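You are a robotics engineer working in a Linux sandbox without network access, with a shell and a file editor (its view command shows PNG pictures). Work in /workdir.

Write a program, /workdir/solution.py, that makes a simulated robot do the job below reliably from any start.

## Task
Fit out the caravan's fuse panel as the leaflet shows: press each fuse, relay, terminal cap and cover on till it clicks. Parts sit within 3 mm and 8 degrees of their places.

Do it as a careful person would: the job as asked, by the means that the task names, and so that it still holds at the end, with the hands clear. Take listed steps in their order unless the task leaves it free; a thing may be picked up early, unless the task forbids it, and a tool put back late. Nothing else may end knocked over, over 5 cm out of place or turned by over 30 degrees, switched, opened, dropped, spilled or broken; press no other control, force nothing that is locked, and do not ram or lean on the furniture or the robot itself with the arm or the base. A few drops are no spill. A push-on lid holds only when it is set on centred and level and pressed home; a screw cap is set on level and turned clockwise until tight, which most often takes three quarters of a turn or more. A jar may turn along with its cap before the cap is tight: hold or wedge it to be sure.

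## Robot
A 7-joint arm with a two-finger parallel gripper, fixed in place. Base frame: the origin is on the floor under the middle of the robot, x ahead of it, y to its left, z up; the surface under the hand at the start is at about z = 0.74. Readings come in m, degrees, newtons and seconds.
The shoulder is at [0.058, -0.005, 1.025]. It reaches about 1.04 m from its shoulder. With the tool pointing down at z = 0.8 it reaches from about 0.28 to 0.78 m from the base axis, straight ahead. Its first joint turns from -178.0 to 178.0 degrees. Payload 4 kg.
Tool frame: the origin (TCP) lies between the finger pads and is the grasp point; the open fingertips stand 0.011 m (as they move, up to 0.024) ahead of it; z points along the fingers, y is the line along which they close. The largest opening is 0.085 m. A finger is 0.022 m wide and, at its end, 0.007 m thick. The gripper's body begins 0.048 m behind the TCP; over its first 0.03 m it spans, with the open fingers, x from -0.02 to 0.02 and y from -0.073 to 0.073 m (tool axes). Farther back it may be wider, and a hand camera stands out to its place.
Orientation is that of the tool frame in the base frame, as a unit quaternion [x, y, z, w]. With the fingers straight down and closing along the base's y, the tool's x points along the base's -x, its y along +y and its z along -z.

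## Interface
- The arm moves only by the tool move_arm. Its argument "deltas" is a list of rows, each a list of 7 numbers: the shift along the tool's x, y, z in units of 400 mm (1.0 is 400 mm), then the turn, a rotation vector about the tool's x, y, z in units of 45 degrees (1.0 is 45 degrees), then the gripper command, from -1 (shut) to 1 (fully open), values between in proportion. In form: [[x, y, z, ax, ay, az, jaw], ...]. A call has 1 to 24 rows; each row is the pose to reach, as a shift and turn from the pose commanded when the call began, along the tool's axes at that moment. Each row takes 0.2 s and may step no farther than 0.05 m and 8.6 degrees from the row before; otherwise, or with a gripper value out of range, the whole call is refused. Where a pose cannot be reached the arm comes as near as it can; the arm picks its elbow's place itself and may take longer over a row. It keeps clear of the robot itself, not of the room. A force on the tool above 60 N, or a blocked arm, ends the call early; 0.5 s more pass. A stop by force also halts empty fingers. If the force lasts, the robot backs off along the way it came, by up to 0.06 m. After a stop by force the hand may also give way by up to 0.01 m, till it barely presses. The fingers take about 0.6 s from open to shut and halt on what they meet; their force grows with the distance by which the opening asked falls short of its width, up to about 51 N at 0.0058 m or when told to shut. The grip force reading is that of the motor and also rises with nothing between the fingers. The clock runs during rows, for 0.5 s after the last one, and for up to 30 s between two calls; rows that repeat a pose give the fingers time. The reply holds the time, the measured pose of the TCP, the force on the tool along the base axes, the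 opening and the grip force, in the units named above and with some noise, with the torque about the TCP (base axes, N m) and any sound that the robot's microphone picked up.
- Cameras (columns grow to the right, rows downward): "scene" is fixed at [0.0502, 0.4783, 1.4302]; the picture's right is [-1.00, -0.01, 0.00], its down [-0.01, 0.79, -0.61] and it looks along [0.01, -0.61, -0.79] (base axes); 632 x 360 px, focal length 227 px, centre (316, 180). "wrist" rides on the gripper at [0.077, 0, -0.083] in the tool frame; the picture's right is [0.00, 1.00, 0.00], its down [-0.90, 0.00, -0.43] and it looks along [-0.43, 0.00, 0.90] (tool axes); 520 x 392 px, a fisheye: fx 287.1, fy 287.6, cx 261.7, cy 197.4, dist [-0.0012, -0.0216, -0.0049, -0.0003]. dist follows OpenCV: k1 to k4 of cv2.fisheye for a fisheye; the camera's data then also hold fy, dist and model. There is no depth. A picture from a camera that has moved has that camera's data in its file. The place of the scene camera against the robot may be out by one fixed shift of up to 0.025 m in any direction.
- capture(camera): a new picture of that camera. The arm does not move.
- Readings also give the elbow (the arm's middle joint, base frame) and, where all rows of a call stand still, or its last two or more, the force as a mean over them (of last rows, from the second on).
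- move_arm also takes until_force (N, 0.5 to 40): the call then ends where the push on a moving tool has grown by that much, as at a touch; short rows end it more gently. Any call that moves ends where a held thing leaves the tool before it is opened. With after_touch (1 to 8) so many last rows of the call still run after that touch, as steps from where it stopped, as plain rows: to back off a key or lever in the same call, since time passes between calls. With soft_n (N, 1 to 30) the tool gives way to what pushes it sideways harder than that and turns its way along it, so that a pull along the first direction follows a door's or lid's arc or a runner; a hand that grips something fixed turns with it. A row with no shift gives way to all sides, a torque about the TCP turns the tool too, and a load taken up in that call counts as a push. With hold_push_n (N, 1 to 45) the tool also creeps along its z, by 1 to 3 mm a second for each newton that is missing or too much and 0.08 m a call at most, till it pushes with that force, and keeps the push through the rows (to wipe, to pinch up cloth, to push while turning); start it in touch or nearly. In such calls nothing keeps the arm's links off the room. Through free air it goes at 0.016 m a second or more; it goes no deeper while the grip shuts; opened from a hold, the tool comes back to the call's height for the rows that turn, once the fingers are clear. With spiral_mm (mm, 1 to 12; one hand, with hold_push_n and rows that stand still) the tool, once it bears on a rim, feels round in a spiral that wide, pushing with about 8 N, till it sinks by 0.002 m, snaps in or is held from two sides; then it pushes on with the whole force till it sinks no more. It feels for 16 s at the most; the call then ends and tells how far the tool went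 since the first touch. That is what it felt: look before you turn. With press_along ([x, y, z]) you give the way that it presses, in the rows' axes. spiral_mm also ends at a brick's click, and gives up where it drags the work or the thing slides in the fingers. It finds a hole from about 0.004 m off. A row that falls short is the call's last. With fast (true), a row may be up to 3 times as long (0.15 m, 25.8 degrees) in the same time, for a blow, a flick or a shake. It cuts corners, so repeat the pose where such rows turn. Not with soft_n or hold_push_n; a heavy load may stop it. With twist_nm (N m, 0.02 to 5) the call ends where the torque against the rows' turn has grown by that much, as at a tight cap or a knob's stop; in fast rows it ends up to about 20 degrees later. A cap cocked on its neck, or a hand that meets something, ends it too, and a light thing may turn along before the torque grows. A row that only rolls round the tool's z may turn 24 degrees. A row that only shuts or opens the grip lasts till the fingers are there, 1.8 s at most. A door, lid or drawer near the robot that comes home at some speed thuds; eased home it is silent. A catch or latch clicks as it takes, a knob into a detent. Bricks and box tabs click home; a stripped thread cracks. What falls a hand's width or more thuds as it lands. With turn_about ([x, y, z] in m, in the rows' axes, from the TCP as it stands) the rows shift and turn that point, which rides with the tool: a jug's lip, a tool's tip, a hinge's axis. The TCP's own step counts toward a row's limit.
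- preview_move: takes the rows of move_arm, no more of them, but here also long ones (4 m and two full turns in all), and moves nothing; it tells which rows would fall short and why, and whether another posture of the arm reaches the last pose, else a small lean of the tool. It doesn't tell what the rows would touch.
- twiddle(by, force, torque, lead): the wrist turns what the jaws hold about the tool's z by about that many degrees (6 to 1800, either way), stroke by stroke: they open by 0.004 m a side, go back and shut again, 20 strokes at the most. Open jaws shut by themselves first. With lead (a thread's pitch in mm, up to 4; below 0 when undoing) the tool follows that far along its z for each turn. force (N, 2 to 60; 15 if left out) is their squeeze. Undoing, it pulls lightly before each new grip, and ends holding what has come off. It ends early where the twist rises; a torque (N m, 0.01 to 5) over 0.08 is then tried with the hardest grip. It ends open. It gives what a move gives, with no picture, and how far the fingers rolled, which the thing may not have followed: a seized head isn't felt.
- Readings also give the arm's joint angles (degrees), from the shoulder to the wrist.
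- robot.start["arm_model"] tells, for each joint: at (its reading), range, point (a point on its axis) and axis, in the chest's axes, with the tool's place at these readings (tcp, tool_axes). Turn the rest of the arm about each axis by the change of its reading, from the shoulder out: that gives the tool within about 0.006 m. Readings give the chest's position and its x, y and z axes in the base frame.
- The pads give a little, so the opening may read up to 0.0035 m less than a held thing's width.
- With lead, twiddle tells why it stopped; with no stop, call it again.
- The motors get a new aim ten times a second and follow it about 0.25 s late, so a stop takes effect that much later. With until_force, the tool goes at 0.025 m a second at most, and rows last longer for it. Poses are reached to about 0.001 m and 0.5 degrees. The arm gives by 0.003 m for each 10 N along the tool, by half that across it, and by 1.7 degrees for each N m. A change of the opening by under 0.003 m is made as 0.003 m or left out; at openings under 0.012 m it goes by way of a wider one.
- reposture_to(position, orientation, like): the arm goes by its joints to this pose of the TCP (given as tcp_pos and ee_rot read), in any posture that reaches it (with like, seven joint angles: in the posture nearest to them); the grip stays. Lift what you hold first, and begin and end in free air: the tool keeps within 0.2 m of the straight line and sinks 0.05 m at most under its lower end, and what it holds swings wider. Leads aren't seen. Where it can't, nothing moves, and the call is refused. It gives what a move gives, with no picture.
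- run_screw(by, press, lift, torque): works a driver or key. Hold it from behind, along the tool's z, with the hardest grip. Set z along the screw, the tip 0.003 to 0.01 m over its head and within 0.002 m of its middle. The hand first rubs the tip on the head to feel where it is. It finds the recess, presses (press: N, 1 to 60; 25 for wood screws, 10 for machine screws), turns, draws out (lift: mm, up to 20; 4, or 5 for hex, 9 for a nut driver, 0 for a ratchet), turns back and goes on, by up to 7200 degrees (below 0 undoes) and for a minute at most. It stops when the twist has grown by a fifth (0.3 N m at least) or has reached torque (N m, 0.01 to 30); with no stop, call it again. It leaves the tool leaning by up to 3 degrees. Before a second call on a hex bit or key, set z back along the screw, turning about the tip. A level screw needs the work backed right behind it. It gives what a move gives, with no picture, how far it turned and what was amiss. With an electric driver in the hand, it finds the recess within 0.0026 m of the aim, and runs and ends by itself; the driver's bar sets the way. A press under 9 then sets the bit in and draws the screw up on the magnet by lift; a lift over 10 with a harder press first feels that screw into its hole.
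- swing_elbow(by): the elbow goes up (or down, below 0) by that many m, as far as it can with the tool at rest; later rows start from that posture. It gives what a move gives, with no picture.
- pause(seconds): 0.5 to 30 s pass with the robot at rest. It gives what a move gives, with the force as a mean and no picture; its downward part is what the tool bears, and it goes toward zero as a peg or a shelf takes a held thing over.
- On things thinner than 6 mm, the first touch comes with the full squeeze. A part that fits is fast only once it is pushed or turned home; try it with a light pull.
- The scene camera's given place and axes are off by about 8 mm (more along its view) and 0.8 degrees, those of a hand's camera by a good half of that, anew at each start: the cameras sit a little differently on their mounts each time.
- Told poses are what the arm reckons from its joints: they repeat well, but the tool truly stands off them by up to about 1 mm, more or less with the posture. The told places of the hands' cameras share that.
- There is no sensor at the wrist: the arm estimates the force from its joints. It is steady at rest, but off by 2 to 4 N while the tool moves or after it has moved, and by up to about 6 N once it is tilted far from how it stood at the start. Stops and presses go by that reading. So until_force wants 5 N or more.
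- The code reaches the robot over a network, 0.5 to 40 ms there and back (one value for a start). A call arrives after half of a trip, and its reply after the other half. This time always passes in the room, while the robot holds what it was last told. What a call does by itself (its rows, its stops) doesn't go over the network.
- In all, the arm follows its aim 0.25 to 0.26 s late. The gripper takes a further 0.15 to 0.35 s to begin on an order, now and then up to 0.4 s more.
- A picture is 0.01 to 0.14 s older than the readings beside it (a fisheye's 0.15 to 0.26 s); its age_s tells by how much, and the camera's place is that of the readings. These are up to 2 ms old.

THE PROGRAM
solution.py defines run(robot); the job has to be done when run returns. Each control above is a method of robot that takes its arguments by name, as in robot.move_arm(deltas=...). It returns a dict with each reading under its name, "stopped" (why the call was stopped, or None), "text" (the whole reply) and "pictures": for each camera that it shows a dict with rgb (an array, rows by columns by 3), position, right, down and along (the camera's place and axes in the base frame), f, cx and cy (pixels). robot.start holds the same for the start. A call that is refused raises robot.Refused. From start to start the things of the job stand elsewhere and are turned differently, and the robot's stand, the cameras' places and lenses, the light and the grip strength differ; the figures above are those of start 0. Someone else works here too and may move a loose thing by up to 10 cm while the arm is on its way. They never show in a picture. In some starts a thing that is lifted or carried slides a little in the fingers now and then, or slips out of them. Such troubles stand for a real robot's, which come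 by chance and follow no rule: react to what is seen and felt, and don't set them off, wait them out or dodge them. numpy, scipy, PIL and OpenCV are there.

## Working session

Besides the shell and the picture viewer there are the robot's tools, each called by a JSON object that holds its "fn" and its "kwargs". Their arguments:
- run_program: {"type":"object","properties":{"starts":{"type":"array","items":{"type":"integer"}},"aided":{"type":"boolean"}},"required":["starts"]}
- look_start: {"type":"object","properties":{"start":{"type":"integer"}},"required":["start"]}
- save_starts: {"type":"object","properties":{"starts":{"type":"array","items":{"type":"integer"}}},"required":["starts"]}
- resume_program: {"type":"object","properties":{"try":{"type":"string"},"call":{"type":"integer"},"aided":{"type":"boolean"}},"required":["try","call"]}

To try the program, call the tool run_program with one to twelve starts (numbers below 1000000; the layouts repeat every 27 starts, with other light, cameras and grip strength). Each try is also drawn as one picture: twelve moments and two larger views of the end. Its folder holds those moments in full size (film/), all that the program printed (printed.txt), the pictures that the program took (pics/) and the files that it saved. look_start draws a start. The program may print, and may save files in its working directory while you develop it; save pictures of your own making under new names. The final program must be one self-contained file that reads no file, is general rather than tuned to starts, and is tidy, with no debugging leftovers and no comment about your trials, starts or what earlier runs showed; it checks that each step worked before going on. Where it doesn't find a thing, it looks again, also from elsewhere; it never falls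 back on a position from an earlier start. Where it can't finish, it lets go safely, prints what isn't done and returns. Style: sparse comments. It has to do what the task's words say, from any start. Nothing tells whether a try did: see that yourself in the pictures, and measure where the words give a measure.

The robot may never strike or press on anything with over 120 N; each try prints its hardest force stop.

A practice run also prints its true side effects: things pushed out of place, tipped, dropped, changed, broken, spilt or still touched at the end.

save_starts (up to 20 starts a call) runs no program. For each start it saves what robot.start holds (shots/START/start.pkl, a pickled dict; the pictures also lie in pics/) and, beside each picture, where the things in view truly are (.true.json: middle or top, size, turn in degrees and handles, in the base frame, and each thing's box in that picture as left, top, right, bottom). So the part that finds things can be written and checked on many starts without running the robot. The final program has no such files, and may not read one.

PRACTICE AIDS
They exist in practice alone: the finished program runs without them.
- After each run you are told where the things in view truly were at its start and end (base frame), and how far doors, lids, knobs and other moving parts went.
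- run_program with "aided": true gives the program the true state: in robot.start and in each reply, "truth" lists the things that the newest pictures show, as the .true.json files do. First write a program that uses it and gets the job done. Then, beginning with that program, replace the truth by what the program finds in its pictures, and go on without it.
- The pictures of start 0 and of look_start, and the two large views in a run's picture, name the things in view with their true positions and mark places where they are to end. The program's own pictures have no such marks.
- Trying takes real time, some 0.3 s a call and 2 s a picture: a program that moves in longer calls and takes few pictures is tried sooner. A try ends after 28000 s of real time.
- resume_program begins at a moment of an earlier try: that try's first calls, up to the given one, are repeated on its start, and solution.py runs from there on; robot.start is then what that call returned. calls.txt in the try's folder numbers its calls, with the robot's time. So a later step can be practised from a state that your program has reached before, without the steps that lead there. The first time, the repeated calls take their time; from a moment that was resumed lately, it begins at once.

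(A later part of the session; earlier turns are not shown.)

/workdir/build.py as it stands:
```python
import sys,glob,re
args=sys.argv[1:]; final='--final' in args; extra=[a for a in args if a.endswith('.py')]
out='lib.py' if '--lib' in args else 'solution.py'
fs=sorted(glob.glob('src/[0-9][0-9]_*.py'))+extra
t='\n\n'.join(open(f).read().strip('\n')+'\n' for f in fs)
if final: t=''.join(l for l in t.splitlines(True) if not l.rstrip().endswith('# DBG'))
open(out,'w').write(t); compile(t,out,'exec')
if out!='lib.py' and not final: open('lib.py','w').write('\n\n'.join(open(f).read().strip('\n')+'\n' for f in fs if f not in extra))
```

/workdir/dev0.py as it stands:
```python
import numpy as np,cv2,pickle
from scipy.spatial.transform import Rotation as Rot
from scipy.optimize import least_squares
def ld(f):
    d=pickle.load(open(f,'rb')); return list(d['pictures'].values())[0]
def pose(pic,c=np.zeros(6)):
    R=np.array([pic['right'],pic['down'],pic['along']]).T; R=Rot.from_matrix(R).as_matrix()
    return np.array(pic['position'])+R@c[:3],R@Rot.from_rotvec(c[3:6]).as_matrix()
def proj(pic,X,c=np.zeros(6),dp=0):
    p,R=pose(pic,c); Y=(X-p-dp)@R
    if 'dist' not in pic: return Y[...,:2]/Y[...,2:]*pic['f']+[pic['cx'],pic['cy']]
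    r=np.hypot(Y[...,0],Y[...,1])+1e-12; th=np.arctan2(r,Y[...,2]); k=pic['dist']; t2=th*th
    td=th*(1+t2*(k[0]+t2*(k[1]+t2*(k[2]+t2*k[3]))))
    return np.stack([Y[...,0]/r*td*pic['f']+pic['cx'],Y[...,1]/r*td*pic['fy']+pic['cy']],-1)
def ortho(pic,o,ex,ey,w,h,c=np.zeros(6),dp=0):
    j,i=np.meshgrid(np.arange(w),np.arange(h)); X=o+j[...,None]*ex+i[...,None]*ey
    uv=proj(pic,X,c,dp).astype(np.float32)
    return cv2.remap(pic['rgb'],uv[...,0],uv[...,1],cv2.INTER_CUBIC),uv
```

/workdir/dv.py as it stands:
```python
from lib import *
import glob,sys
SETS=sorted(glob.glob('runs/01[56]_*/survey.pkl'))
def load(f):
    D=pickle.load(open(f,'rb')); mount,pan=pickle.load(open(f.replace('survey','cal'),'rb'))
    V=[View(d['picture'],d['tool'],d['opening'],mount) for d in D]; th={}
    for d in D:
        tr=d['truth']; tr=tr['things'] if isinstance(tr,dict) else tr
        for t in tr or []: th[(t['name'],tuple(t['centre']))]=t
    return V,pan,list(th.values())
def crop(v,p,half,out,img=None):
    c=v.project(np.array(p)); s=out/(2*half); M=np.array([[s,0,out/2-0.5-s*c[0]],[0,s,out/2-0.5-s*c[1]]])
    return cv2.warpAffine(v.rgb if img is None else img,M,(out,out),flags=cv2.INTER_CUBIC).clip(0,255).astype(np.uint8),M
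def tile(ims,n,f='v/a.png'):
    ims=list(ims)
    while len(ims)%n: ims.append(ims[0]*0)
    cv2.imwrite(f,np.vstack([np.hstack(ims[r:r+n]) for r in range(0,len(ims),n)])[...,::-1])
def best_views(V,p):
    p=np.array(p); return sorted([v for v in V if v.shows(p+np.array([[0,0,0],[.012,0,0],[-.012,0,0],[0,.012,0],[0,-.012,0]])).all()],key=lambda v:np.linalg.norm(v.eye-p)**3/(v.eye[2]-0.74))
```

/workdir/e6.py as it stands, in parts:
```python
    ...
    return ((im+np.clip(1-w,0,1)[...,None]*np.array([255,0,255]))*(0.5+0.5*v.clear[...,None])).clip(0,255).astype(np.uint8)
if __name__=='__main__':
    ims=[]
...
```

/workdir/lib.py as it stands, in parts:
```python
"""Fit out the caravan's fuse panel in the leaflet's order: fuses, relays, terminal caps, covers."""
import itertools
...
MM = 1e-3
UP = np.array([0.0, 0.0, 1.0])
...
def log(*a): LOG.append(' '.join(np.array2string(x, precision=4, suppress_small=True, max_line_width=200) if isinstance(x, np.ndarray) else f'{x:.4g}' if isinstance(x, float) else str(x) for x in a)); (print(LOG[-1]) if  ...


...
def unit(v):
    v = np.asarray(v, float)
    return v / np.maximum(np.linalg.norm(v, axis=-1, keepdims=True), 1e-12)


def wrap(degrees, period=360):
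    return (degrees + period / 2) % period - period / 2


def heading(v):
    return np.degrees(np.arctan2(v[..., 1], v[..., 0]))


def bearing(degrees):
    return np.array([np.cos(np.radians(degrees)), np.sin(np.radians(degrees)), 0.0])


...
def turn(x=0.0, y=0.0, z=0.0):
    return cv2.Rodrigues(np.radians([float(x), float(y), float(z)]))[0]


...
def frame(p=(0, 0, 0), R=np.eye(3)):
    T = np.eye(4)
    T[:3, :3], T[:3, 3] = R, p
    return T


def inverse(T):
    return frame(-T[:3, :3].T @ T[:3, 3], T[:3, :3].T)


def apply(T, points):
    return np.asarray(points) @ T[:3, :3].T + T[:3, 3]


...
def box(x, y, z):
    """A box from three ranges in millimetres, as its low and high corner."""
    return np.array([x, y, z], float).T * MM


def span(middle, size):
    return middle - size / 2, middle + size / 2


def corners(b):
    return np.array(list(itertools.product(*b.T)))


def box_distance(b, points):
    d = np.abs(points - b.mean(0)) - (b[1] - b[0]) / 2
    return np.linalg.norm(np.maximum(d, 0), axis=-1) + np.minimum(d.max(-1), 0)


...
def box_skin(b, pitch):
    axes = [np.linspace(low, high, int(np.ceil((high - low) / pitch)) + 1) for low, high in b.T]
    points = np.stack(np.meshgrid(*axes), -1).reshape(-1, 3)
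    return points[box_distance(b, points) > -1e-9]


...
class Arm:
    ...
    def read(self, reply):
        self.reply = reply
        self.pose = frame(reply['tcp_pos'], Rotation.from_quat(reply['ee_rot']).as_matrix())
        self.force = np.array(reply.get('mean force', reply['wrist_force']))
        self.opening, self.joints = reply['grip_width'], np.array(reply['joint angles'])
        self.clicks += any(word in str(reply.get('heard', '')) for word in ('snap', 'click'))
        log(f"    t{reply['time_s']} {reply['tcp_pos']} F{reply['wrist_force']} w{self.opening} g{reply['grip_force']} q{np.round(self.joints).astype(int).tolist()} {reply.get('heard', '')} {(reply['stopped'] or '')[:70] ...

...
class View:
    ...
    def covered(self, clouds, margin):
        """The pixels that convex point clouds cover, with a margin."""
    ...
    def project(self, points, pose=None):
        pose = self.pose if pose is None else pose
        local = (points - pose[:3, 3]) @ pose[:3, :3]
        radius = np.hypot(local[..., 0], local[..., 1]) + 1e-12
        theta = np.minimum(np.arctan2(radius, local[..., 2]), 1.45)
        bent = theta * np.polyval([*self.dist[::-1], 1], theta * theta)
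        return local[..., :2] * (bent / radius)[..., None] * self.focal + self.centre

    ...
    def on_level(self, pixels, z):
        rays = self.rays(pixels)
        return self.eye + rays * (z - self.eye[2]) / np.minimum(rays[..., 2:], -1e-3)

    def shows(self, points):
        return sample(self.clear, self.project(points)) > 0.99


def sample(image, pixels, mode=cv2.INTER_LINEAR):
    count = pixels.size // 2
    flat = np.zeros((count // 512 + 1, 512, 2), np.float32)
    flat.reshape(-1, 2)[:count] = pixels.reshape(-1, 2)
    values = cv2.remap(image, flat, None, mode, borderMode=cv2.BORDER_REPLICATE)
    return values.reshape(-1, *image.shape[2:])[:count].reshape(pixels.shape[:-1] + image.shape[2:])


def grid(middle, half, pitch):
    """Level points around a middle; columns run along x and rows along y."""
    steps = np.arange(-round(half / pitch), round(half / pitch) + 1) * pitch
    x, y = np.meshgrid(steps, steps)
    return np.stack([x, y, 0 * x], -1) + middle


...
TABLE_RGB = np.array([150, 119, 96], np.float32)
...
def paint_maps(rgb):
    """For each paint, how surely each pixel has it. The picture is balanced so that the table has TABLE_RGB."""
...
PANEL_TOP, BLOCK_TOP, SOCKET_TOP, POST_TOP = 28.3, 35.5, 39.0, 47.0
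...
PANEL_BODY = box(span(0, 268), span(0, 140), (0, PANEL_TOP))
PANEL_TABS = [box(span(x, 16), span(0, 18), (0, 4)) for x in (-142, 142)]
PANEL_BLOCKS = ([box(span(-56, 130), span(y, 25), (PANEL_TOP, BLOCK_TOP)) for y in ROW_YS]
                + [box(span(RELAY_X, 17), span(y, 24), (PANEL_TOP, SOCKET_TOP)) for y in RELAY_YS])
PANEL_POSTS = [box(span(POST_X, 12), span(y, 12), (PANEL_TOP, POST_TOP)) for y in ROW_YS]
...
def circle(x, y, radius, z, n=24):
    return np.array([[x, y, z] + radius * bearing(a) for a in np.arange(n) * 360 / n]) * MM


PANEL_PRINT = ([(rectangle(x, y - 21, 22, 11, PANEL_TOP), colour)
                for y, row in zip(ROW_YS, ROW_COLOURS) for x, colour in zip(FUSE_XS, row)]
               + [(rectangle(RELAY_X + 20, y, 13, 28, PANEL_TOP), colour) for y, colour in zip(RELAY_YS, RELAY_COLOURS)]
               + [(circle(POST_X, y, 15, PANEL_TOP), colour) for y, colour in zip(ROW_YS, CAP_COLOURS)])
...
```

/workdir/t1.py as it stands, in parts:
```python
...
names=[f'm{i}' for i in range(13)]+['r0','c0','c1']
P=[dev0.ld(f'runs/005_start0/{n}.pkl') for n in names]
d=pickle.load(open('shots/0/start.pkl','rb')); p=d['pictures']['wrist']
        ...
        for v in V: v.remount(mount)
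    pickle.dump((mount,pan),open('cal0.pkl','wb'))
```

View /workdir/v/a.png

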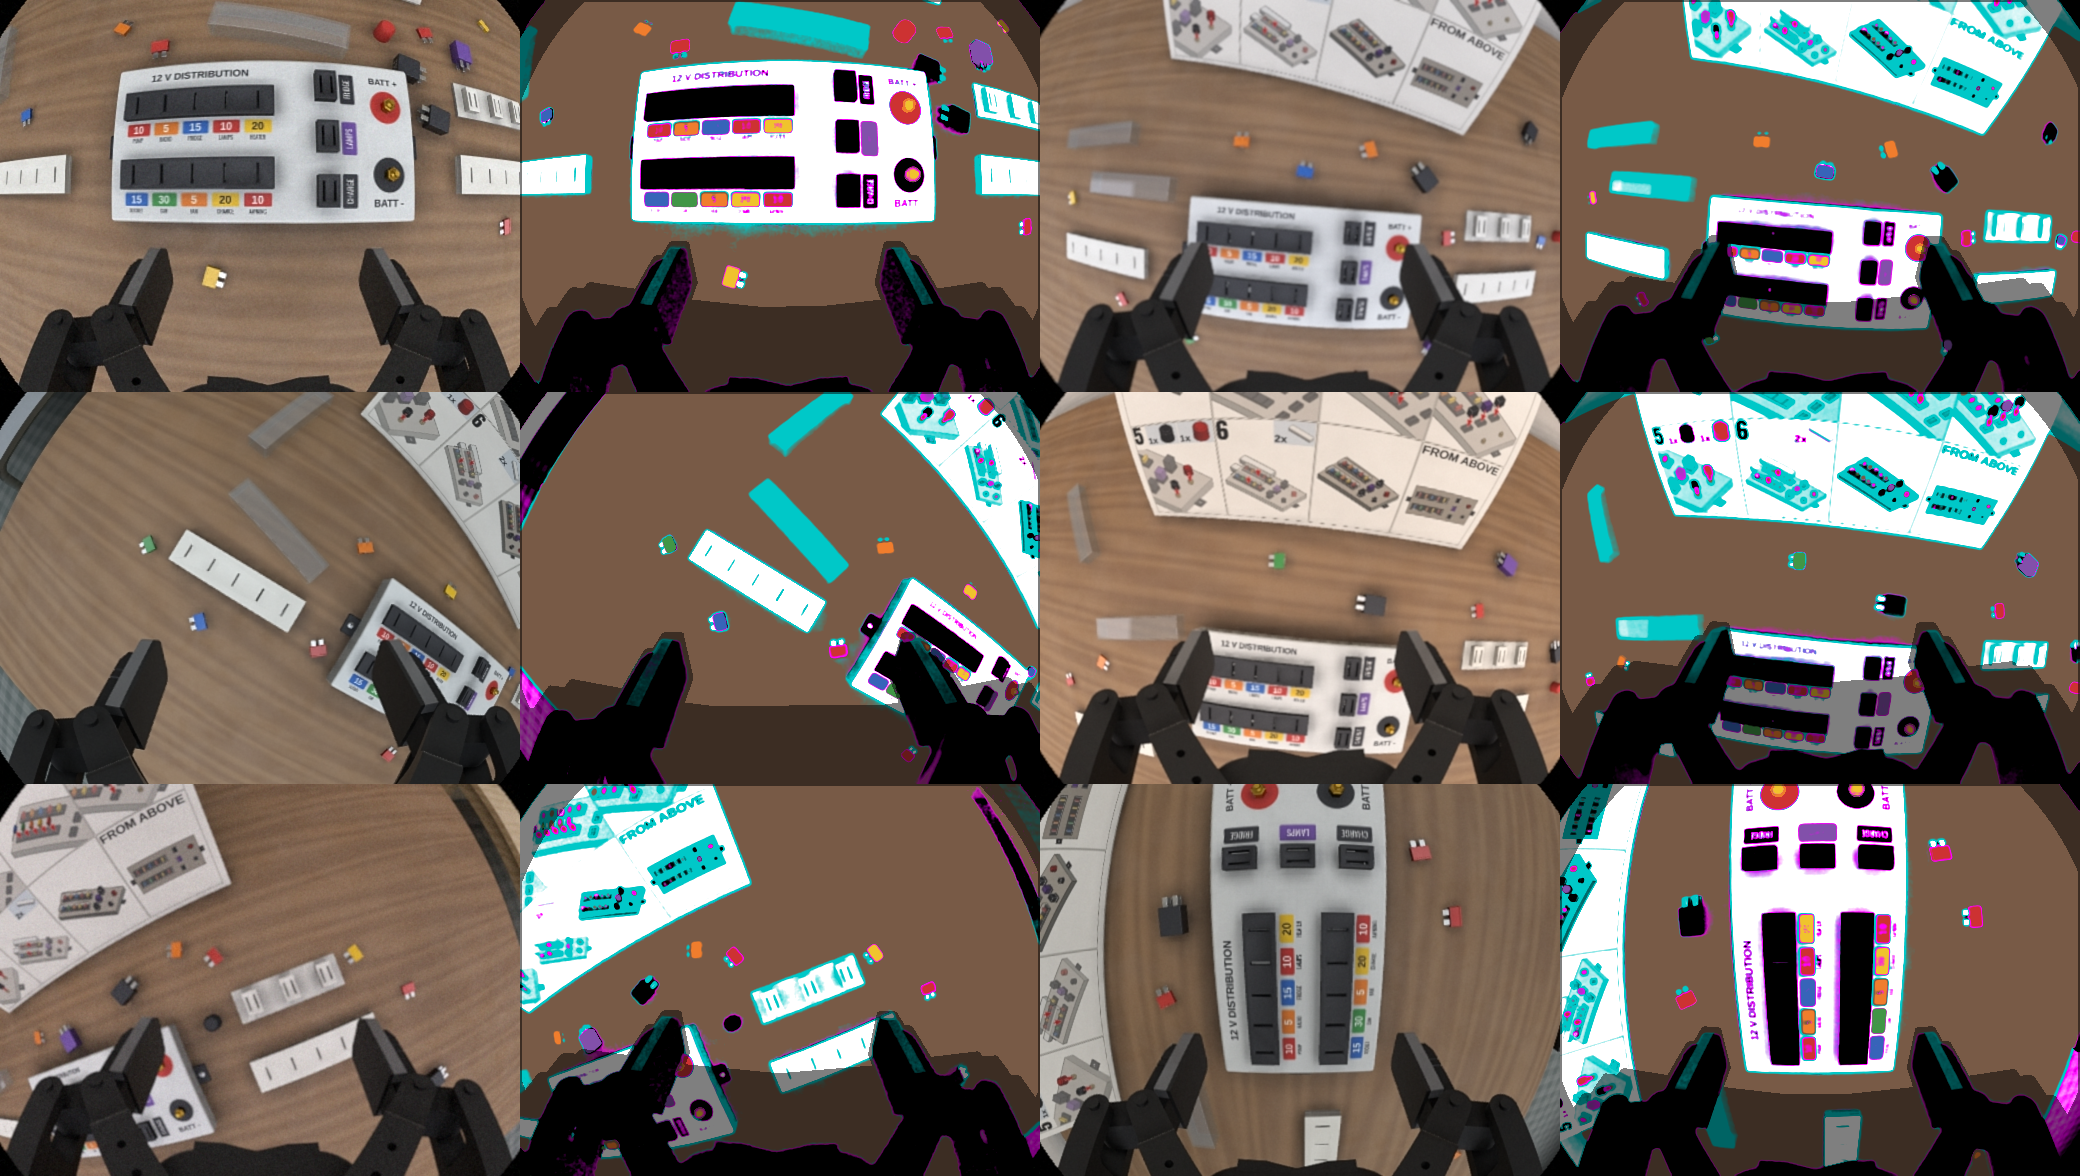

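```bash
cd /workdir && cat > src/40_shapes.py <<'EOF'
class Solid:
    """Convex pieces of one paint, kept as edges with the two faces that meet there."""

    def __init__(self, pieces):
        self.clouds, points, ends, planes = [], [], [], []
        for piece in pieces:
            hull, first = ConvexHull(piece), len(points)
            for face, (triangle, neighbours) in enumerate(zip(hull.simplices, hull.neighbors)):
                for k, other in enumerate(neighbours):
                    normal, other_normal = hull.equations[[face, other], :3]
                    if other > face and normal @ other_normal < 0.9999:
                        a, b = piece[np.delete(triangle, k)]
                        a, b = (a, b) if np.cross(normal, other_normal) @ (b - a) < 0 else (b, a)
                        n = int(np.ceil(np.linalg.norm(b - a) / 0.036))
                        ends += [(len(points) + i, len(points) + i + 1) for i in range(n)]
                        planes += [hull.equations[[face, other]]] * n
                        points += list(np.linspace(a, b, n + 1))
            self.clouds.append(np.unique(np.round(points[first:], 7), axis=0))
        self.points, index = np.unique(np.round(points, 7), axis=0, return_inverse=True)
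        self.ends, self.planes = index.ravel()[ends], np.array(planes)

    def outline(self, view, poses):
        """The silhouettes' edges in pixels, for many poses at once: whose they are, their starts and their steps."""
        eyes = np.einsum('hji,hj->hi', poses[:, :3, :3], view.eye - poses[:, :3, 3])
        facing = np.tensordot(eyes, self.planes[..., :3], (1, 2)) + self.planes[..., 3] > 0
        owner, edge = np.nonzero(facing[..., 0] != facing[..., 1])
        pixels = view.project(self.points @ poses[:, :3, :3].transpose(0, 2, 1) + poses[:, None, :3, 3])
        forward = facing[owner, edge, 0].astype(int)
        start = pixels[owner, self.ends[edge, 1 - forward]]
        return owner, start, pixels[owner, self.ends[edge, forward]] - start


class Shape:
    """A kind of thing. A part's origin is where it meets its seat, z is up when fitted, and it is gripped along y."""

    def __init__(self, name, body, blades=(), ups=((0, 0, 1),)):
        self.name, self.body = name, Solid(body)
        self.blades = Solid(blades) if blades else None
        self.clouds = self.body.clouds + (self.blades.clouds if blades else [])
        self.points = np.concatenate(self.clouds)
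        self.core = np.array([self.body.points.min(0), self.body.points.max(0)])
        self.bounds = np.array([self.points.min(0), self.points.max(0)])
        self.middle = self.core.mean(0)
        self.radius = np.linalg.norm(self.points - self.middle, axis=1).max()
        self.ups = unit(ups)

    def resting(self, up, yaw, spot):
        """The pose in which the thing rests on a level spot with its axis `up` upward."""
        R = turn(z=yaw) @ Rotation.align_vectors([UP], [up])[0].as_matrix()
        place = spot - R @ self.middle
        return frame([*place[:2], spot[2] - (self.points @ up).min()], R)


def block(x, y, z):
    return corners(box(x, y, z))


FUSE = Shape('fuse', [np.r_[block(span(0, 5), span(0, 18.4), (0, 12)), block(span(0, 6), span(0, 19.1), (10, 12))]],
             [block(span(0, 0.7), span(y, 5.2), (-6.5, 0)) for y in (-4.65, 4.65)],
             ups=[(1, 0, -0.05), (0, 1, 0), (0, 0, -1)])
RELAY = Shape('relay', [block(span(0, 16), span(0, 23), (0, 25))],
              [block(span(x, 0.8), span(y, 6.3), (-10, 0)) for x in (-4, 4) for y in (-5, 5)],
              ups=[(1, 0, 0), (0, 1, 0), (0, 0, -1), (0, 0, 1)])
CAP = Shape('terminal cap', [np.r_[circle(0, 0, 9.5, 0, 12), circle(0, 0, 9.0, 17, 12), circle(0, 0, 7.5, 21, 12)]],
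            ups=[(0, 0, 1), (1, 0, 0), (0, 0, -1)])
COVER = Shape('fuse cover', [block(span(0, 136), span(0, 31), (0, 25))], ups=[(0, 0, 1), (0, 1, 0)])
FUSE_HOLDER = Shape('fuse holder', [block(span(0, 160), span(0, 40), (0, 12))])
RELAY_HOLDER = Shape('relay holder', [block(span(0, 132), span(0, 40), (0, 8))])
LEAFLET = Shape('leaflet', [np.r_[block(span(0, 420), (-96, -94), (0, 2)), block(span(0, 420), (94, 96), (263, 265))]])

NODES, WEIGHTS = np.polynomial.legendre.leggauss(5)


class Evidence:
    """What one picture says for and against a paint near some place, summed quickly over any silhouette."""

    def __init__(self, view, paint, unknown, around):
        self.view = view
        pixels = view.project(around)
        self.low = np.clip(pixels.min(0) - 12, 0, np.array(unknown.shape[::-1]) - 24).astype(int)
        high = np.maximum(pixels.max(0) + 12, self.low + 24).astype(int)
        window = np.s_[self.low[1]:high[1], self.low[0]:high[0]]
        own, table = view.paints[paint][window], view.paints['table'][window]
        valid = view.clear[window] * ~unknown[window]
        self.votes = (own - table - 0.3 * np.maximum(1 - own - table, 0)) * valid
        self.flows = [self.flow(self.votes), self.flow(valid)]

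    @staticmethod
    def flow(values):
        """A field whose outflow from any region is the sum of the values inside it."""
        size = [cv2.getOptimalDFTSize(n + 16) for n in values.shape]
        spectrum = np.fft.rfft2(values, size)
        ky, kx = 2j * np.pi * np.fft.fftfreq(size[0])[:, None], 2j * np.pi * np.fft.rfftfreq(size[1])
        potential = spectrum / (kx * kx + ky * ky + 1e-12)
        across = np.fft.irfft2(potential * kx, size) + spectrum[0, 0].real / np.prod(size) * np.arange(size[1])
        return np.dstack([across, np.fft.irfft2(potential * ky, size)]).astype(np.float32)

    def total(self, solid, poses, which=0):
        owner, start, step = solid.outline(self.view, poses)
        size = np.array(self.flows[0].shape[1::-1]) - 9
        start, end = np.clip(start - self.low, 0, size), np.clip(start + step - self.low, 0, size)
        step = end - start
        flow = np.tensordot(WEIGHTS / 2, sample(self.flows[which], start + step * (NODES[:, None, None] + 1) / 2), 1)
        return np.bincount(owner, flow[:, 0] * step[:, 1] - flow[:, 1] * step[:, 0], len(poses))


def climb(score, starts, pivot, spread, rounds, tries, axes=np.eye(3)):
    """Random search that improves many poses at once. `spread` is in mm and degrees along the given axes."""
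    random = np.random.default_rng(0)
    means, shapes = np.zeros((len(starts), 6)), np.tile(np.eye(6), (len(starts), 1, 1))
    pivots = starts[:, :3, :3] @ pivot + starts[:, :3, 3]

    def moved(steps):
        steps = steps * spread
        R = Rotation.from_rotvec(steps[..., 3:].reshape(-1, 3) @ axes.T, degrees=True).as_matrix()
        poses = np.repeat(starts[:, None], steps.shape[1], 1)
        poses[..., :3, :3] = R.reshape(*steps.shape[:2], 3, 3) @ poses[..., :3, :3]
        poses[..., :3, 3] = pivots[:, None] + steps[..., :3] @ axes.T * MM - poses[..., :3, :3] @ pivot
        return poses.reshape(-1, 4, 4)

    for _ in range(rounds):
        noise = random.normal(size=(len(starts), tries // 2, 6))
        steps = means[:, None] + np.concatenate([noise, -noise], 1) @ np.linalg.cholesky(shapes).transpose(0, 2, 1)
        order = np.argsort(-score(moved(steps)).reshape(len(starts), -1), axis=1)[:, :tries // 5]
        best = np.take_along_axis(steps, order[..., None], 1) - means[:, None]
        means += best.mean(1)
        shapes = 0.3 * shapes + 0.7 * best.transpose(0, 2, 1) @ best / best.shape[1] + 1e-6 * np.eye(6)
    poses = moved(means[:, None])
    return poses, score(poses)
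EOF
python3 build.py --lib; cat > e7.py <<'EOF'
from dv import *
import dev0
def over(v,things,p,half,out=260):
    im,M=crop(v,p,half,out)
    for shape,T in things:
        for sol,c in ((shape.body,(0,255,0)),(shape.blades,(0,255,255))):
            if sol is None: continue
            _,a,d=sol.outline(v,T[None])
            for x,y in zip(a,a+d): cv2.line(im,tuple(np.round((M@[*x,1])*8).astype(int).tolist()),tuple(np.round((M@[*y,1])*8).astype(int).tolist()),c,1,cv2.LINE_AA,3)
    return im
def fit(shape,paint,views,spot,free=False):
    around=spot+block(*[span(0,2*shape.radius/MM+10)]*2,(0,25)); ev=[]
    for v in views:
        z=np.zeros(v.clear.shape,bool); ev.append((Evidence(v,paint,z,around),shape.body,1))
        if shape.blades: ev.append((Evidence(v,'metal',z,around),shape.blades,0.7))
    score=lambda P: sum(w*e.total(s,P) for e,s,w in ev)
    st=np.array([shape.resting(u,y,spot) for u in shape.ups for y in range(0,360,30)])
    P,s=climb(score,st,shape.middle,np.array([3,3,0,0,0,10]),4,24); k=np.argsort(-s)[:3]
    P,s=climb(score,P[k],shape.middle,np.array([1,1,free,2*free,2*free,4]),10,60); T=P[s.argmax()]
    e=ev[0][0]; return T,s.max(),e.total(shape.body,T[None])[0]/e.total(shape.body,T[None],1)[0]
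if __name__=='__main__':
    import t1
    mount,pan=pickle.load(open('cal0.pkl','rb')); V={}
    for n in ['r0','r1','r2','r3','f0','f1','f2','c0','c1','m3']:
        V[n]=t1.mk(dev0.ld(f'runs/005_start0/{n}.pkl'),mount)
    g=TABLE_RGB/np.median(V['f0'].rgb[130:230].reshape(-1,3),0)
    for v in V.values(): v.paints=paint_maps(v.rgb*g)
    ims=[]
    for shape,paint,ns,p in ((FUSE,'yellow',['f0','f1','f2'],(0.427,0.044)),(RELAY,'black',['r0','r1','r2','r3'],(0.581,-0.173)),(RELAY,'purple',['r1','r2','r3'],(0.667,-0.235)),(CAP,'red',['r0','r1','r2','r3','c0'],(0.676,-0.128)),(COVER,'clear',['c0','c1','m3'],(0.666,-0.016))):
        t=time.time(); T,s,q=fit(shape,paint,[V[n] for n in ns],np.array([*p,0.74])); print(shape.name,apply(T,shape.bounds.mean(0)).round(4),heading(-T[:3,2]),heading(T[:3,0]),T[2,:3].round(2),s,q,time.time()-t)
        ims+=[over(V[n],[(shape,T)],apply(T,shape.bounds.mean(0)),1.3*shape.radius*287/np.linalg.norm(V[n].eye-T[:3,3]),300) for n in ns]
    tile(ims,6)
EOF
python3 e7.py
```

```text
[[ 1.300e-03 -9.026e-01 -4.305e-01  7.680e-02]
 [ 1.000e+00  1.200e-03  7.000e-04 -3.000e-04]
 [ 0.000e+00 -4.305e-01  9.026e-01 -8.370e-02]
 [ 0.000e+00  0.000e+00  0.000e+00  1.000e+00]]
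fuse [0.4277 0.0435 0.7435] -106.41653233281244 73.58346766718758 [ 1.    0.   -0.05] 3000.2283939188173 0.9712626791392579 0.12682223320007324
relay [ 0.582  -0.1736  0.748 ] 74.81325900564153 74.81325900564153 [1. 0. 0.] 6510.5630132903725 0.7851627466729635 0.25391244888305664
relay [ 0.6674 -0.2347  0.748 ] 173.58824693014657 173.58824693014657 [1. 0. 0.] 6402.930822129225 0.5418252644161498 0.19044852256774902
terminal cap [ 0.6767 -0.1286  0.7505] -180.0 -141.48243718412573 [0. 0. 1.] 6177.485667286962 0.9973567123656594 0.16158628463745117
fuse cover [ 0.6668 -0.0157  0.7525] -180.0 78.14874973953965 [0. 0. 1.] 20950.36965647487 0.8768651661294516 0.07355451583862305
```

View /workdir/v/a.png

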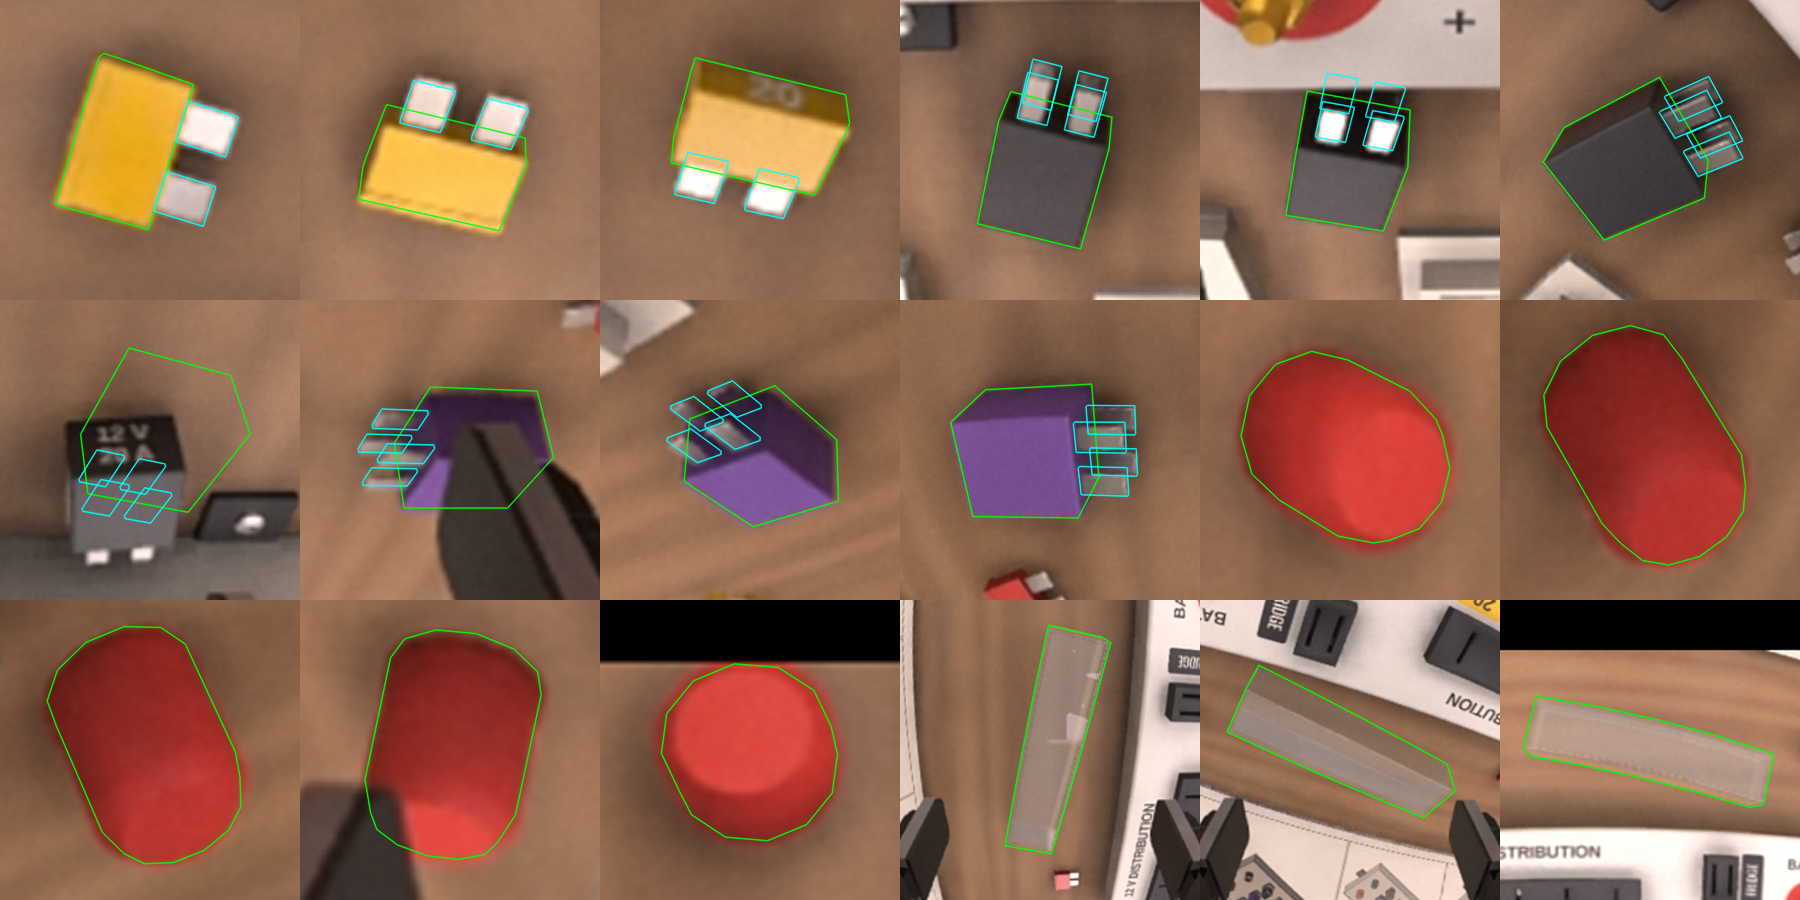

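```bash
cd /workdir && python3 - <<'EOF'
s=open('src/40_shapes.py').read()
s=s.replace("np.r_[circle(0, 0, 9.5, 0, 12), circle(0, 0, 9.0, 17, 12), circle(0, 0, 7.5, 21, 12)]","np.r_[circle(0, 0, 9.6, 0, 12), circle(0, 0, 9.6, 18, 12), circle(0, 0, 7.8, 21, 12)]")
open('src/40_shapes.py','w').write(s)
EOF
cat > src/50_scene.py <<'EOF'
SHAPES_BY_PAINT = {'white': (FUSE_HOLDER, RELAY_HOLDER), 'clear': (COVER,), 'red': (FUSE, CAP), 'orange': (FUSE,),
                   'yellow': (FUSE,), 'green': (FUSE,), 'blue': (FUSE,), 'purple': (RELAY,), 'black': (RELAY, CAP)}
PANEL_WALLS = ([box(span(x, 1), span(0, 140), (0, PANEL_TOP)) for x in (-134, 134)]
               + [box(span(0, 268), span(y, 1), (0, PANEL_TOP)) for y in (-70, 70)])


class Thing:
    def __init__(self, shape, paint, pose, score=0.0, quality=1.0, detail=0.0):
        self.shape, self.paint, self.pose = shape, paint, pose
        self.score, self.quality, self.detail = score, quality, detail
        self.fitted = False

    def __str__(self):
        return f'{self.paint} {self.shape.name}'

    @property
    def middle(self):
        return apply(self.pose, self.shape.middle)

    def clouds(self, solid=None):
        return [apply(self.pose, cloud) for cloud in (solid or self.shape).clouds]


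class Scene:
    """What is known of the table: the panel, the leaflet, the holders and the parts."""

    def __init__(self, panel, views):
        self.panel, self.table = panel, panel[2, 3]
        self.things = []
        points = grid(panel[:3, 3], 0.2, 0.005).reshape(-1, 3)
        points = points[box_distance(PANEL_BODY, apply(inverse(panel), points)) > 0.04]
        colours = np.concatenate([sample(view.rgb, view.project(points[view.shows(points)])) for view in views])
        self.gains = TABLE_RGB / np.median(colours[colours[:, 0] > 1.2 * colours[:, 2]], axis=0)
        for view in views:
            self.paint(view)
        self.edge = self.find_table_edge(views)
        self.find_leaflet(views)

    def paint(self, view):
        view.paints = paint_maps(view.rgb * self.gains)

    def find_table_edge(self, views):
        points = grid(self.panel[:3, 3], 0.9, 0.01)
        shown = [view.shows(points) for view in views]
        wood = sum(seen * sample(view.paints['table'], view.project(points)) for view, seen in zip(views, shown))
        wood = cv2.morphologyEx((wood > 0.6 * sum(shown) + 0.1).astype(np.uint8), cv2.MORPH_OPEN, np.ones((5, 5)))
        labels = cv2.connectedComponents(wood)[1]
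        return cv2.convexHull(points[labels == np.bincount(labels[wood > 0]).argmax()][:, :2].astype(np.float32))

    def inside(self, point):
        """How far a place lies inside the table's edge."""
        return cv2.pointPolygonTest(self.edge, (float(point[0]), float(point[1])), True)

    def find_leaflet(self, views):
        starts = np.array([self.panel @ frame([x, y, 0], turn(z=yaw))
                           for x in (-0.25, 0, 0.25) for y in (0.28, 0.4) for yaw in (-15, 15)])
        room = apply(self.panel, box_skin(box((-500, 500), (150, 550), (0, 270)), 0.05))
        views = sorted(views, key=lambda view: -view.shows(room).sum())[:4]
        evidence = [Evidence(view, 'white', self.unknown(view, 'white'), room) for view in views]

        def score(poses):
            return sum(each.total(LEAFLET.body, poses) for each in evidence)

        poses, scores = climb(score, starts, LEAFLET.middle, np.array([50, 30, 0, 0, 0, 8]), 4, 20)
        poses, scores = climb(score, poses[[scores.argmax()]], LEAFLET.middle, np.array([15, 15, 0, 0, 0, 3]), 10, 40)
        if scores[0] > 0:
            self.things.append(Thing(LEAFLET, 'white', poses[0]))

    def unknown(self, view, paint, but=None, on_panel=False):
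        """The pixels that say nothing about a thing of this paint, since something known may account for them."""
        if paint in ('white', 'clear', 'metal') or not on_panel:
            boxes = [PANEL_BODY] + PANEL_TABS + PANEL_BLOCKS + PANEL_POSTS
        else:
            boxes = PANEL_POSTS + (PANEL_WALLS + PANEL_TABS + PANEL_BLOCKS) * (paint == 'black')
        clouds = [box_skin(b, 0.03) for b in boxes] + [shape for shape, colour in PANEL_PRINT if colour == paint]
        clouds = [apply(self.panel, cloud) for cloud in clouds]
        for thing in self.things:
            if thing is not but:
                grey = {thing.paint, paint} <= {'white', 'clear', 'metal', 'black'}
                if thing.paint == paint or thing.shape is LEAFLET or grey:
                    clouds += thing.clouds()
                elif paint == 'metal' and thing.shape.blades:
                    clouds += thing.clouds(thing.shape.blades)
        return view.covered(clouds, 2)

    def supports(self, view, pixel, height):
        """The spots on the table, the panel or a holder on which a thing seen at this pixel could lie."""
        tops = [(self.panel, b) for b in [PANEL_BODY] + PANEL_BLOCKS]
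        tops += [(thing.pose, thing.shape.core) for thing in self.things if thing.paint == 'white' and thing.shape is not LEAFLET]
        spots = []
        for pose, b in [(None, np.zeros((2, 3)))] + tops:
            spot = view.on_level(pixel, self.table + b[1, 2] + height) - height * UP
            if pose is None:
                if self.inside(spot) > -0.01 and box_distance(PANEL_BODY, apply(inverse(self.panel), spot)) > -1e-6:
                    spots.append(spot)
            elif box_distance(b, apply(inverse(pose), spot)) < 0.002:
                spots.append(spot)
        return spots

    def witnesses(self, views, shape, place):
        """The few pictures that show a place best."""
        probes = place + 0.5 * shape.radius * np.array([bearing(a) for a in range(0, 360, 45)] + [np.zeros(3)])
        worth = [view.shows(probes).mean() * max(unit(view.eye - place)[2] - 0.4, 0) / np.sum((view.eye - place) ** 2)
                 for view in views]
        return [views[i] for i in np.argsort(worth)[::-1][:3] if worth[i] > 0.1 * max(worth)]

    def judge(self, shape, paint, views, place, but=None):
        """Two functions of poses: the pictures' score for a thing there, and the Thing that one pose amounts to."""
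        around = place + block(*[span(0, 2.2 * shape.radius / MM + 12)] * 2, (-15, 25))
        on_panel = box_distance(PANEL_BODY, apply(inverse(self.panel), [*place[:2], self.table + MM])) < 0
        body = [Evidence(view, paint, self.unknown(view, paint, but, on_panel), around) for view in views]
        blades = [Evidence(view, 'metal', self.unknown(view, 'metal', but), around) for view in views if shape.blades]

        def score(poses):
            return (sum(each.total(shape.body, poses) for each in body)
                    + 0.7 * sum(each.total(shape.blades, poses) for each in blades))

        def verdict(pose):
            grown = pose @ frame(-0.4 * shape.middle, 1.4 * np.eye(3))
            (votes, votes_grown), (area, area_grown) = (
                sum(each.total(shape.body, np.array([pose, grown]), which) for each in body) for which in (0, 1))
            halo = (votes_grown - votes) / max(area_grown - area, 1)
            whole = min(shape.body.area(view, pose) for view in views)
            quality = (votes / max(area, 1) - 2 * max(halo, 0)) if area > 0.4 * whole else np.nan
            return Thing(shape, paint, pose, score(pose[None])[0], quality, area)

        return score, verdict

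    def fit(self, shape, paint, views, spot, but=None):
        """The pose of a thing that lies near a spot, from the pictures that show it."""
        views = self.witnesses(views, shape, spot)
        if not views:
            return None
        score, verdict = self.judge(shape, paint, views, spot, but)
        starts = np.array([shape.resting(up, yaw, spot) for up in shape.ups
                           for yaw in range(0, 360 if shape.blades or up[0] else 180, 30)])
        reach = 0.2 * shape.radius / MM + 1
        rough, scores = climb(score, starts, shape.middle, np.array([reach, reach, 0, 0, 0, 10]), 4, 20)
        rough = rough[np.argsort(-scores)[:4]]
        poses, scores = climb(score, rough, shape.middle, np.array([reach / 3, reach / 3, 0, 0, 0, 4]), 9, 40)
        thing = verdict(poses[scores.argmax()])
        if len(views) > 1 and thing.quality < 0.85 and paint != 'white':
            tilt = min(12, 0.25 / shape.radius)
            poses, scores = climb(score, rough, shape.middle, np.array([2, 2, 3, tilt, tilt, tilt]), 14, 60)
            leaning = verdict(poses[scores.argmax()])
            if leaning.score > thing.score + 0.08 * thing.detail:
                return leaning
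        return thing

    def detect(self, views):
        """Adds the things that the pictures show and that aren't known yet."""
        for paint, shapes in SHAPES_BY_PAINT.items():
            least = 0.25 * min(np.prod(np.sort(np.ptp(shape.core, axis=0))[::2]) for shape in shapes)
            blobs = []
            for view in views:
                mask = (view.paints[paint] * view.clear > 0.5) & ~self.unknown(view, paint, on_panel=True)
                mask = cv2.morphologyEx(mask.astype(np.uint8), cv2.MORPH_OPEN, np.ones((3, 3)))
                _, _, stats, pixels = cv2.connectedComponentsWithStats(mask)
                for count, pixel in zip(stats[1:, 4], pixels[1:]):
                    distance = np.linalg.norm(view.on_level(pixel, self.table) - view.eye)
                    if least < count * (distance / view.focal[0]) ** 2 < 60 * least and distance < 0.7:
                        blobs.append((count, view, pixel))
            tried = []
            for _, view, pixel in sorted(blobs, key=lambda blob: -blob[0]):
                spots = self.supports(view, pixel, 0.5 * np.ptp(shapes[0].core, axis=0).min())
                if not spots or self.unknown(view, paint, on_panel=True)[round(pixel[1]), round(pixel[0])]:
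                    continue
                if sum(np.linalg.norm(spots[0] - spot) < 0.01 for spot in tried) < 2:
                    tried.append(spots[0])
                    found = [self.fit(shape, paint, views, spot) for shape in shapes for spot in spots]
                    found = [thing for thing in found if thing and thing.quality > 0.45]
                    if found:
                        self.things.append(max(found, key=lambda thing: thing.score))
                    else: log('    rejected', paint, spots[0])  # DBG
EOF
python3 - <<'EOF'
s=open('/workdir/src/40_shapes.py').read()
s=s.replace('''        return owner, start, pixels[owner, self.ends[edge, forward]] - start
''','''        return owner, start, pixels[owner, self.ends[edge, forward]] - start

    def area(self, view, pose):
        _, start, step = self.outline(view, pose[None])
        return np.sum(start[:, 0] * step[:, 1] - start[:, 1] * step[:, 0]) / 2
''')
open('/workdir/src/40_shapes.py','w').write(s)
EOF
python3 build.py --lib; cat > t3.py <<'EOF'
from dv import *
from e7 import over
def compare(sc,th):
    used=set(); errs=[]
    for t in sc.things:
        c=apply(t.pose,t.shape.bounds.mean(0)); nm=t.shape.name if t.paint in('white','clear') else str(t)
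        cand=[(np.linalg.norm(c-k['centre']),i) for i,k in enumerate(th) if k['name'].endswith(nm)]
        d,i=min(cand) if cand else (9,None)
        if d>0.03: print('  EXTRA',t,c.round(3),round(t.quality,2),round(t.detail)); continue
        used.add(i); k=th[i]
        dy=wrap(heading(-t.pose[:3,2])-k['yaw']) if t.shape.blades else 0 if t.shape is CAP else wrap(heading(t.pose[:3,0])-k['yaw'],180)
        up=t.pose[2,:3]; okup=abs(up[0])>0.95 if t.shape.blades else up[2]>0.95
        if np.linalg.norm((c-k['centre'])[:2 if t.paint=='white' else 3])>0.002 or abs(dy)>5 or not okup or t.quality<0.6: print('  off',t,((c-k['centre'])/MM).round(1),round(dy,1),up.round(2),'tilt',k['tilt'],'q',round(t.quality,2),round(t.detail))
    for i,k in enumerate(th):
        if i not in used: print('  MISSED',k['name'],k['centre'])
if __name__=='__main__':
    for f in (SETS if len(sys.argv)<2 else [SETS[int(i)] for i in sys.argv[1:]]):
        V,pan,th=load(f); t=time.time(); sc=Scene(pan,V); t1=time.time(); sc.detect(V); print(f,len(sc.things),round(t1-t,1),round(time.time()-t1,1)); compare(sc,th)
        pickle.dump([(t.shape.name,t.paint,t.pose) for t in sc.things],open(f.replace('survey','things'),'wb'))
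    ims=[]
    for j in (1,7,10,11,3,2):
        v=V[j]; ims.append(over(v,[(t.shape,t.pose) for t in sc.things if t.shape is LEAFLET or v.shows(t.middle)],v.on_level(v.centre,0.74),260,650)[80:570])
    tile(ims,3)
EOF
python3 t3.py 0 2 12
```

```text
    rejected white [ 0.6911 -0.2549  0.74  ]
    rejected white [ 0.6309 -0.2832  0.74  ]
    rejected white [ 0.4092 -0.9123  0.74  ]
    rejected clear [ 0.4847 -0.8282  0.74  ]
    rejected black [ 0.0551 -0.2687  0.74  ]
    rejected black [0.5144 0.1928 0.74  ]
    rejected black [ 0.2387 -0.0803  0.74  ]
runs/015_start5/survey.pkl 25 0.5 7.4
  off white leaflet [ 2.4 -1.6 -0.5] 0.6 [0. 0. 1.] tilt 0 q 1.0 0
  off clear fuse cover [-1.7 -1.9  3.5] -0.0 [0. 1. 0.] tilt 0 q 0.87 7235
  off clear fuse cover [ 0.3 -0.2  3.5] -0.3 [0. 1. 0.] tilt 0 q 0.69 4861
  EXTRA clear fuse cover [ 0.743 -0.522  0.752] 0.58 840
  off black relay [0.4 0.  0. ] 0.4 [1. 0. 0.] tilt 90 q 0.59 2304
  EXTRA black terminal cap [ 0.132 -0.276  0.856] 0.76 469
  EXTRA black relay [ 0.176 -0.107  0.711] 0.8 381
  EXTRA black relay [ 0.019 -0.352  0.873] 0.51 1247
    rejected white [ 0.6588 -0.0498  0.74  ]
    rejected white [ 0.9115 -0.3183  0.74  ]
    rejected white [0.9529 0.3453 0.74  ]
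    rejected white [0.6663 0.0271 0.74  ]
    rejected white [0.6546 0.3967 0.74  ]
    rejected white [0.1715 0.235  0.74  ]
    rejected clear [1.0178 0.4332 0.74  ]
runs/016_start27/survey.pkl 24 0.4 5.6
  off white leaflet [ 2.   0.9 -0.5] -0.0 [0. 0. 1.] tilt 0 q 1.0 0
  off clear fuse cover [-0.3  0.9  3.5] -0.1 [0. 1. 0.] tilt 0 q 0.75 18404
  off clear fuse cover [1.4 1.  3.5] -0.1 [0. 1. 0.] tilt 0 q 0.68 7030
  EXTRA clear fuse cover [ 0.838 -0.188  0.756] 0.68 1265
  EXTRA clear fuse cover [ 1.042 -0.412  0.752] 0.71 459
  EXTRA black relay [0.16  0.184 0.748] 0.5 903
    rejected white [0.4524 0.5398 0.74  ]
    rejected white [0.4513 0.5024 0.74  ]
    rejected white [ 0.8841 -0.2889  0.74  ]
    rejected white [0.9313 0.3453 0.74  ]
    rejected white [0.4371 0.4784 0.74  ]
    rejected white [0.4342 0.4952 0.74  ]
    rejected white [0.6632 0.3034 0.74  ]
    rejected white [0.4241 0.4941 0.74  ]
    rejected clear [0.4669 0.5517 0.74  ]
    rejected clear [0.4536 0.4964 0.74  ]
    rejected clear [0.4364 0.4689 0.74  ]
    rejected black [ 0.7288 -0.6621  0.74  ]
    rejected black [0.1757 0.2679 0.74  ]
    rejected black [ 0.345  -0.6578  0.74  ]
runs/016_start39/survey.pkl 23 0.4 6.6
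  off white leaflet [ 1.8 -1.4 -0.5] 0.2 [0. 0. 1.] tilt 0 q 1.0 0
  EXTRA white relay holder [ 0.843 -0.141  0.744] 0.45 1726
  off red fuse [ 1.8 -0.8  0.5] -2.0 [ 1.    0.   -0.05] tilt 87 q 0.87 652
  off purple relay [ 1.  -1.7  0.1] -154.9 [0.95 0.26 0.18] tilt 103 q 0.88 1321
  off black relay [ 2.  -1.9  0. ] 0.8 [1. 0. 0.] tilt 90 q 0.8 2722
  EXTRA black relay [ 0.185 -0.163  0.78 ] 0.63 587
  EXTRA black terminal cap [ 0.905 -0.663  0.75 ] 0.73 37
  MISSED fuse cover [0.453, 0.516, 0.752]
```

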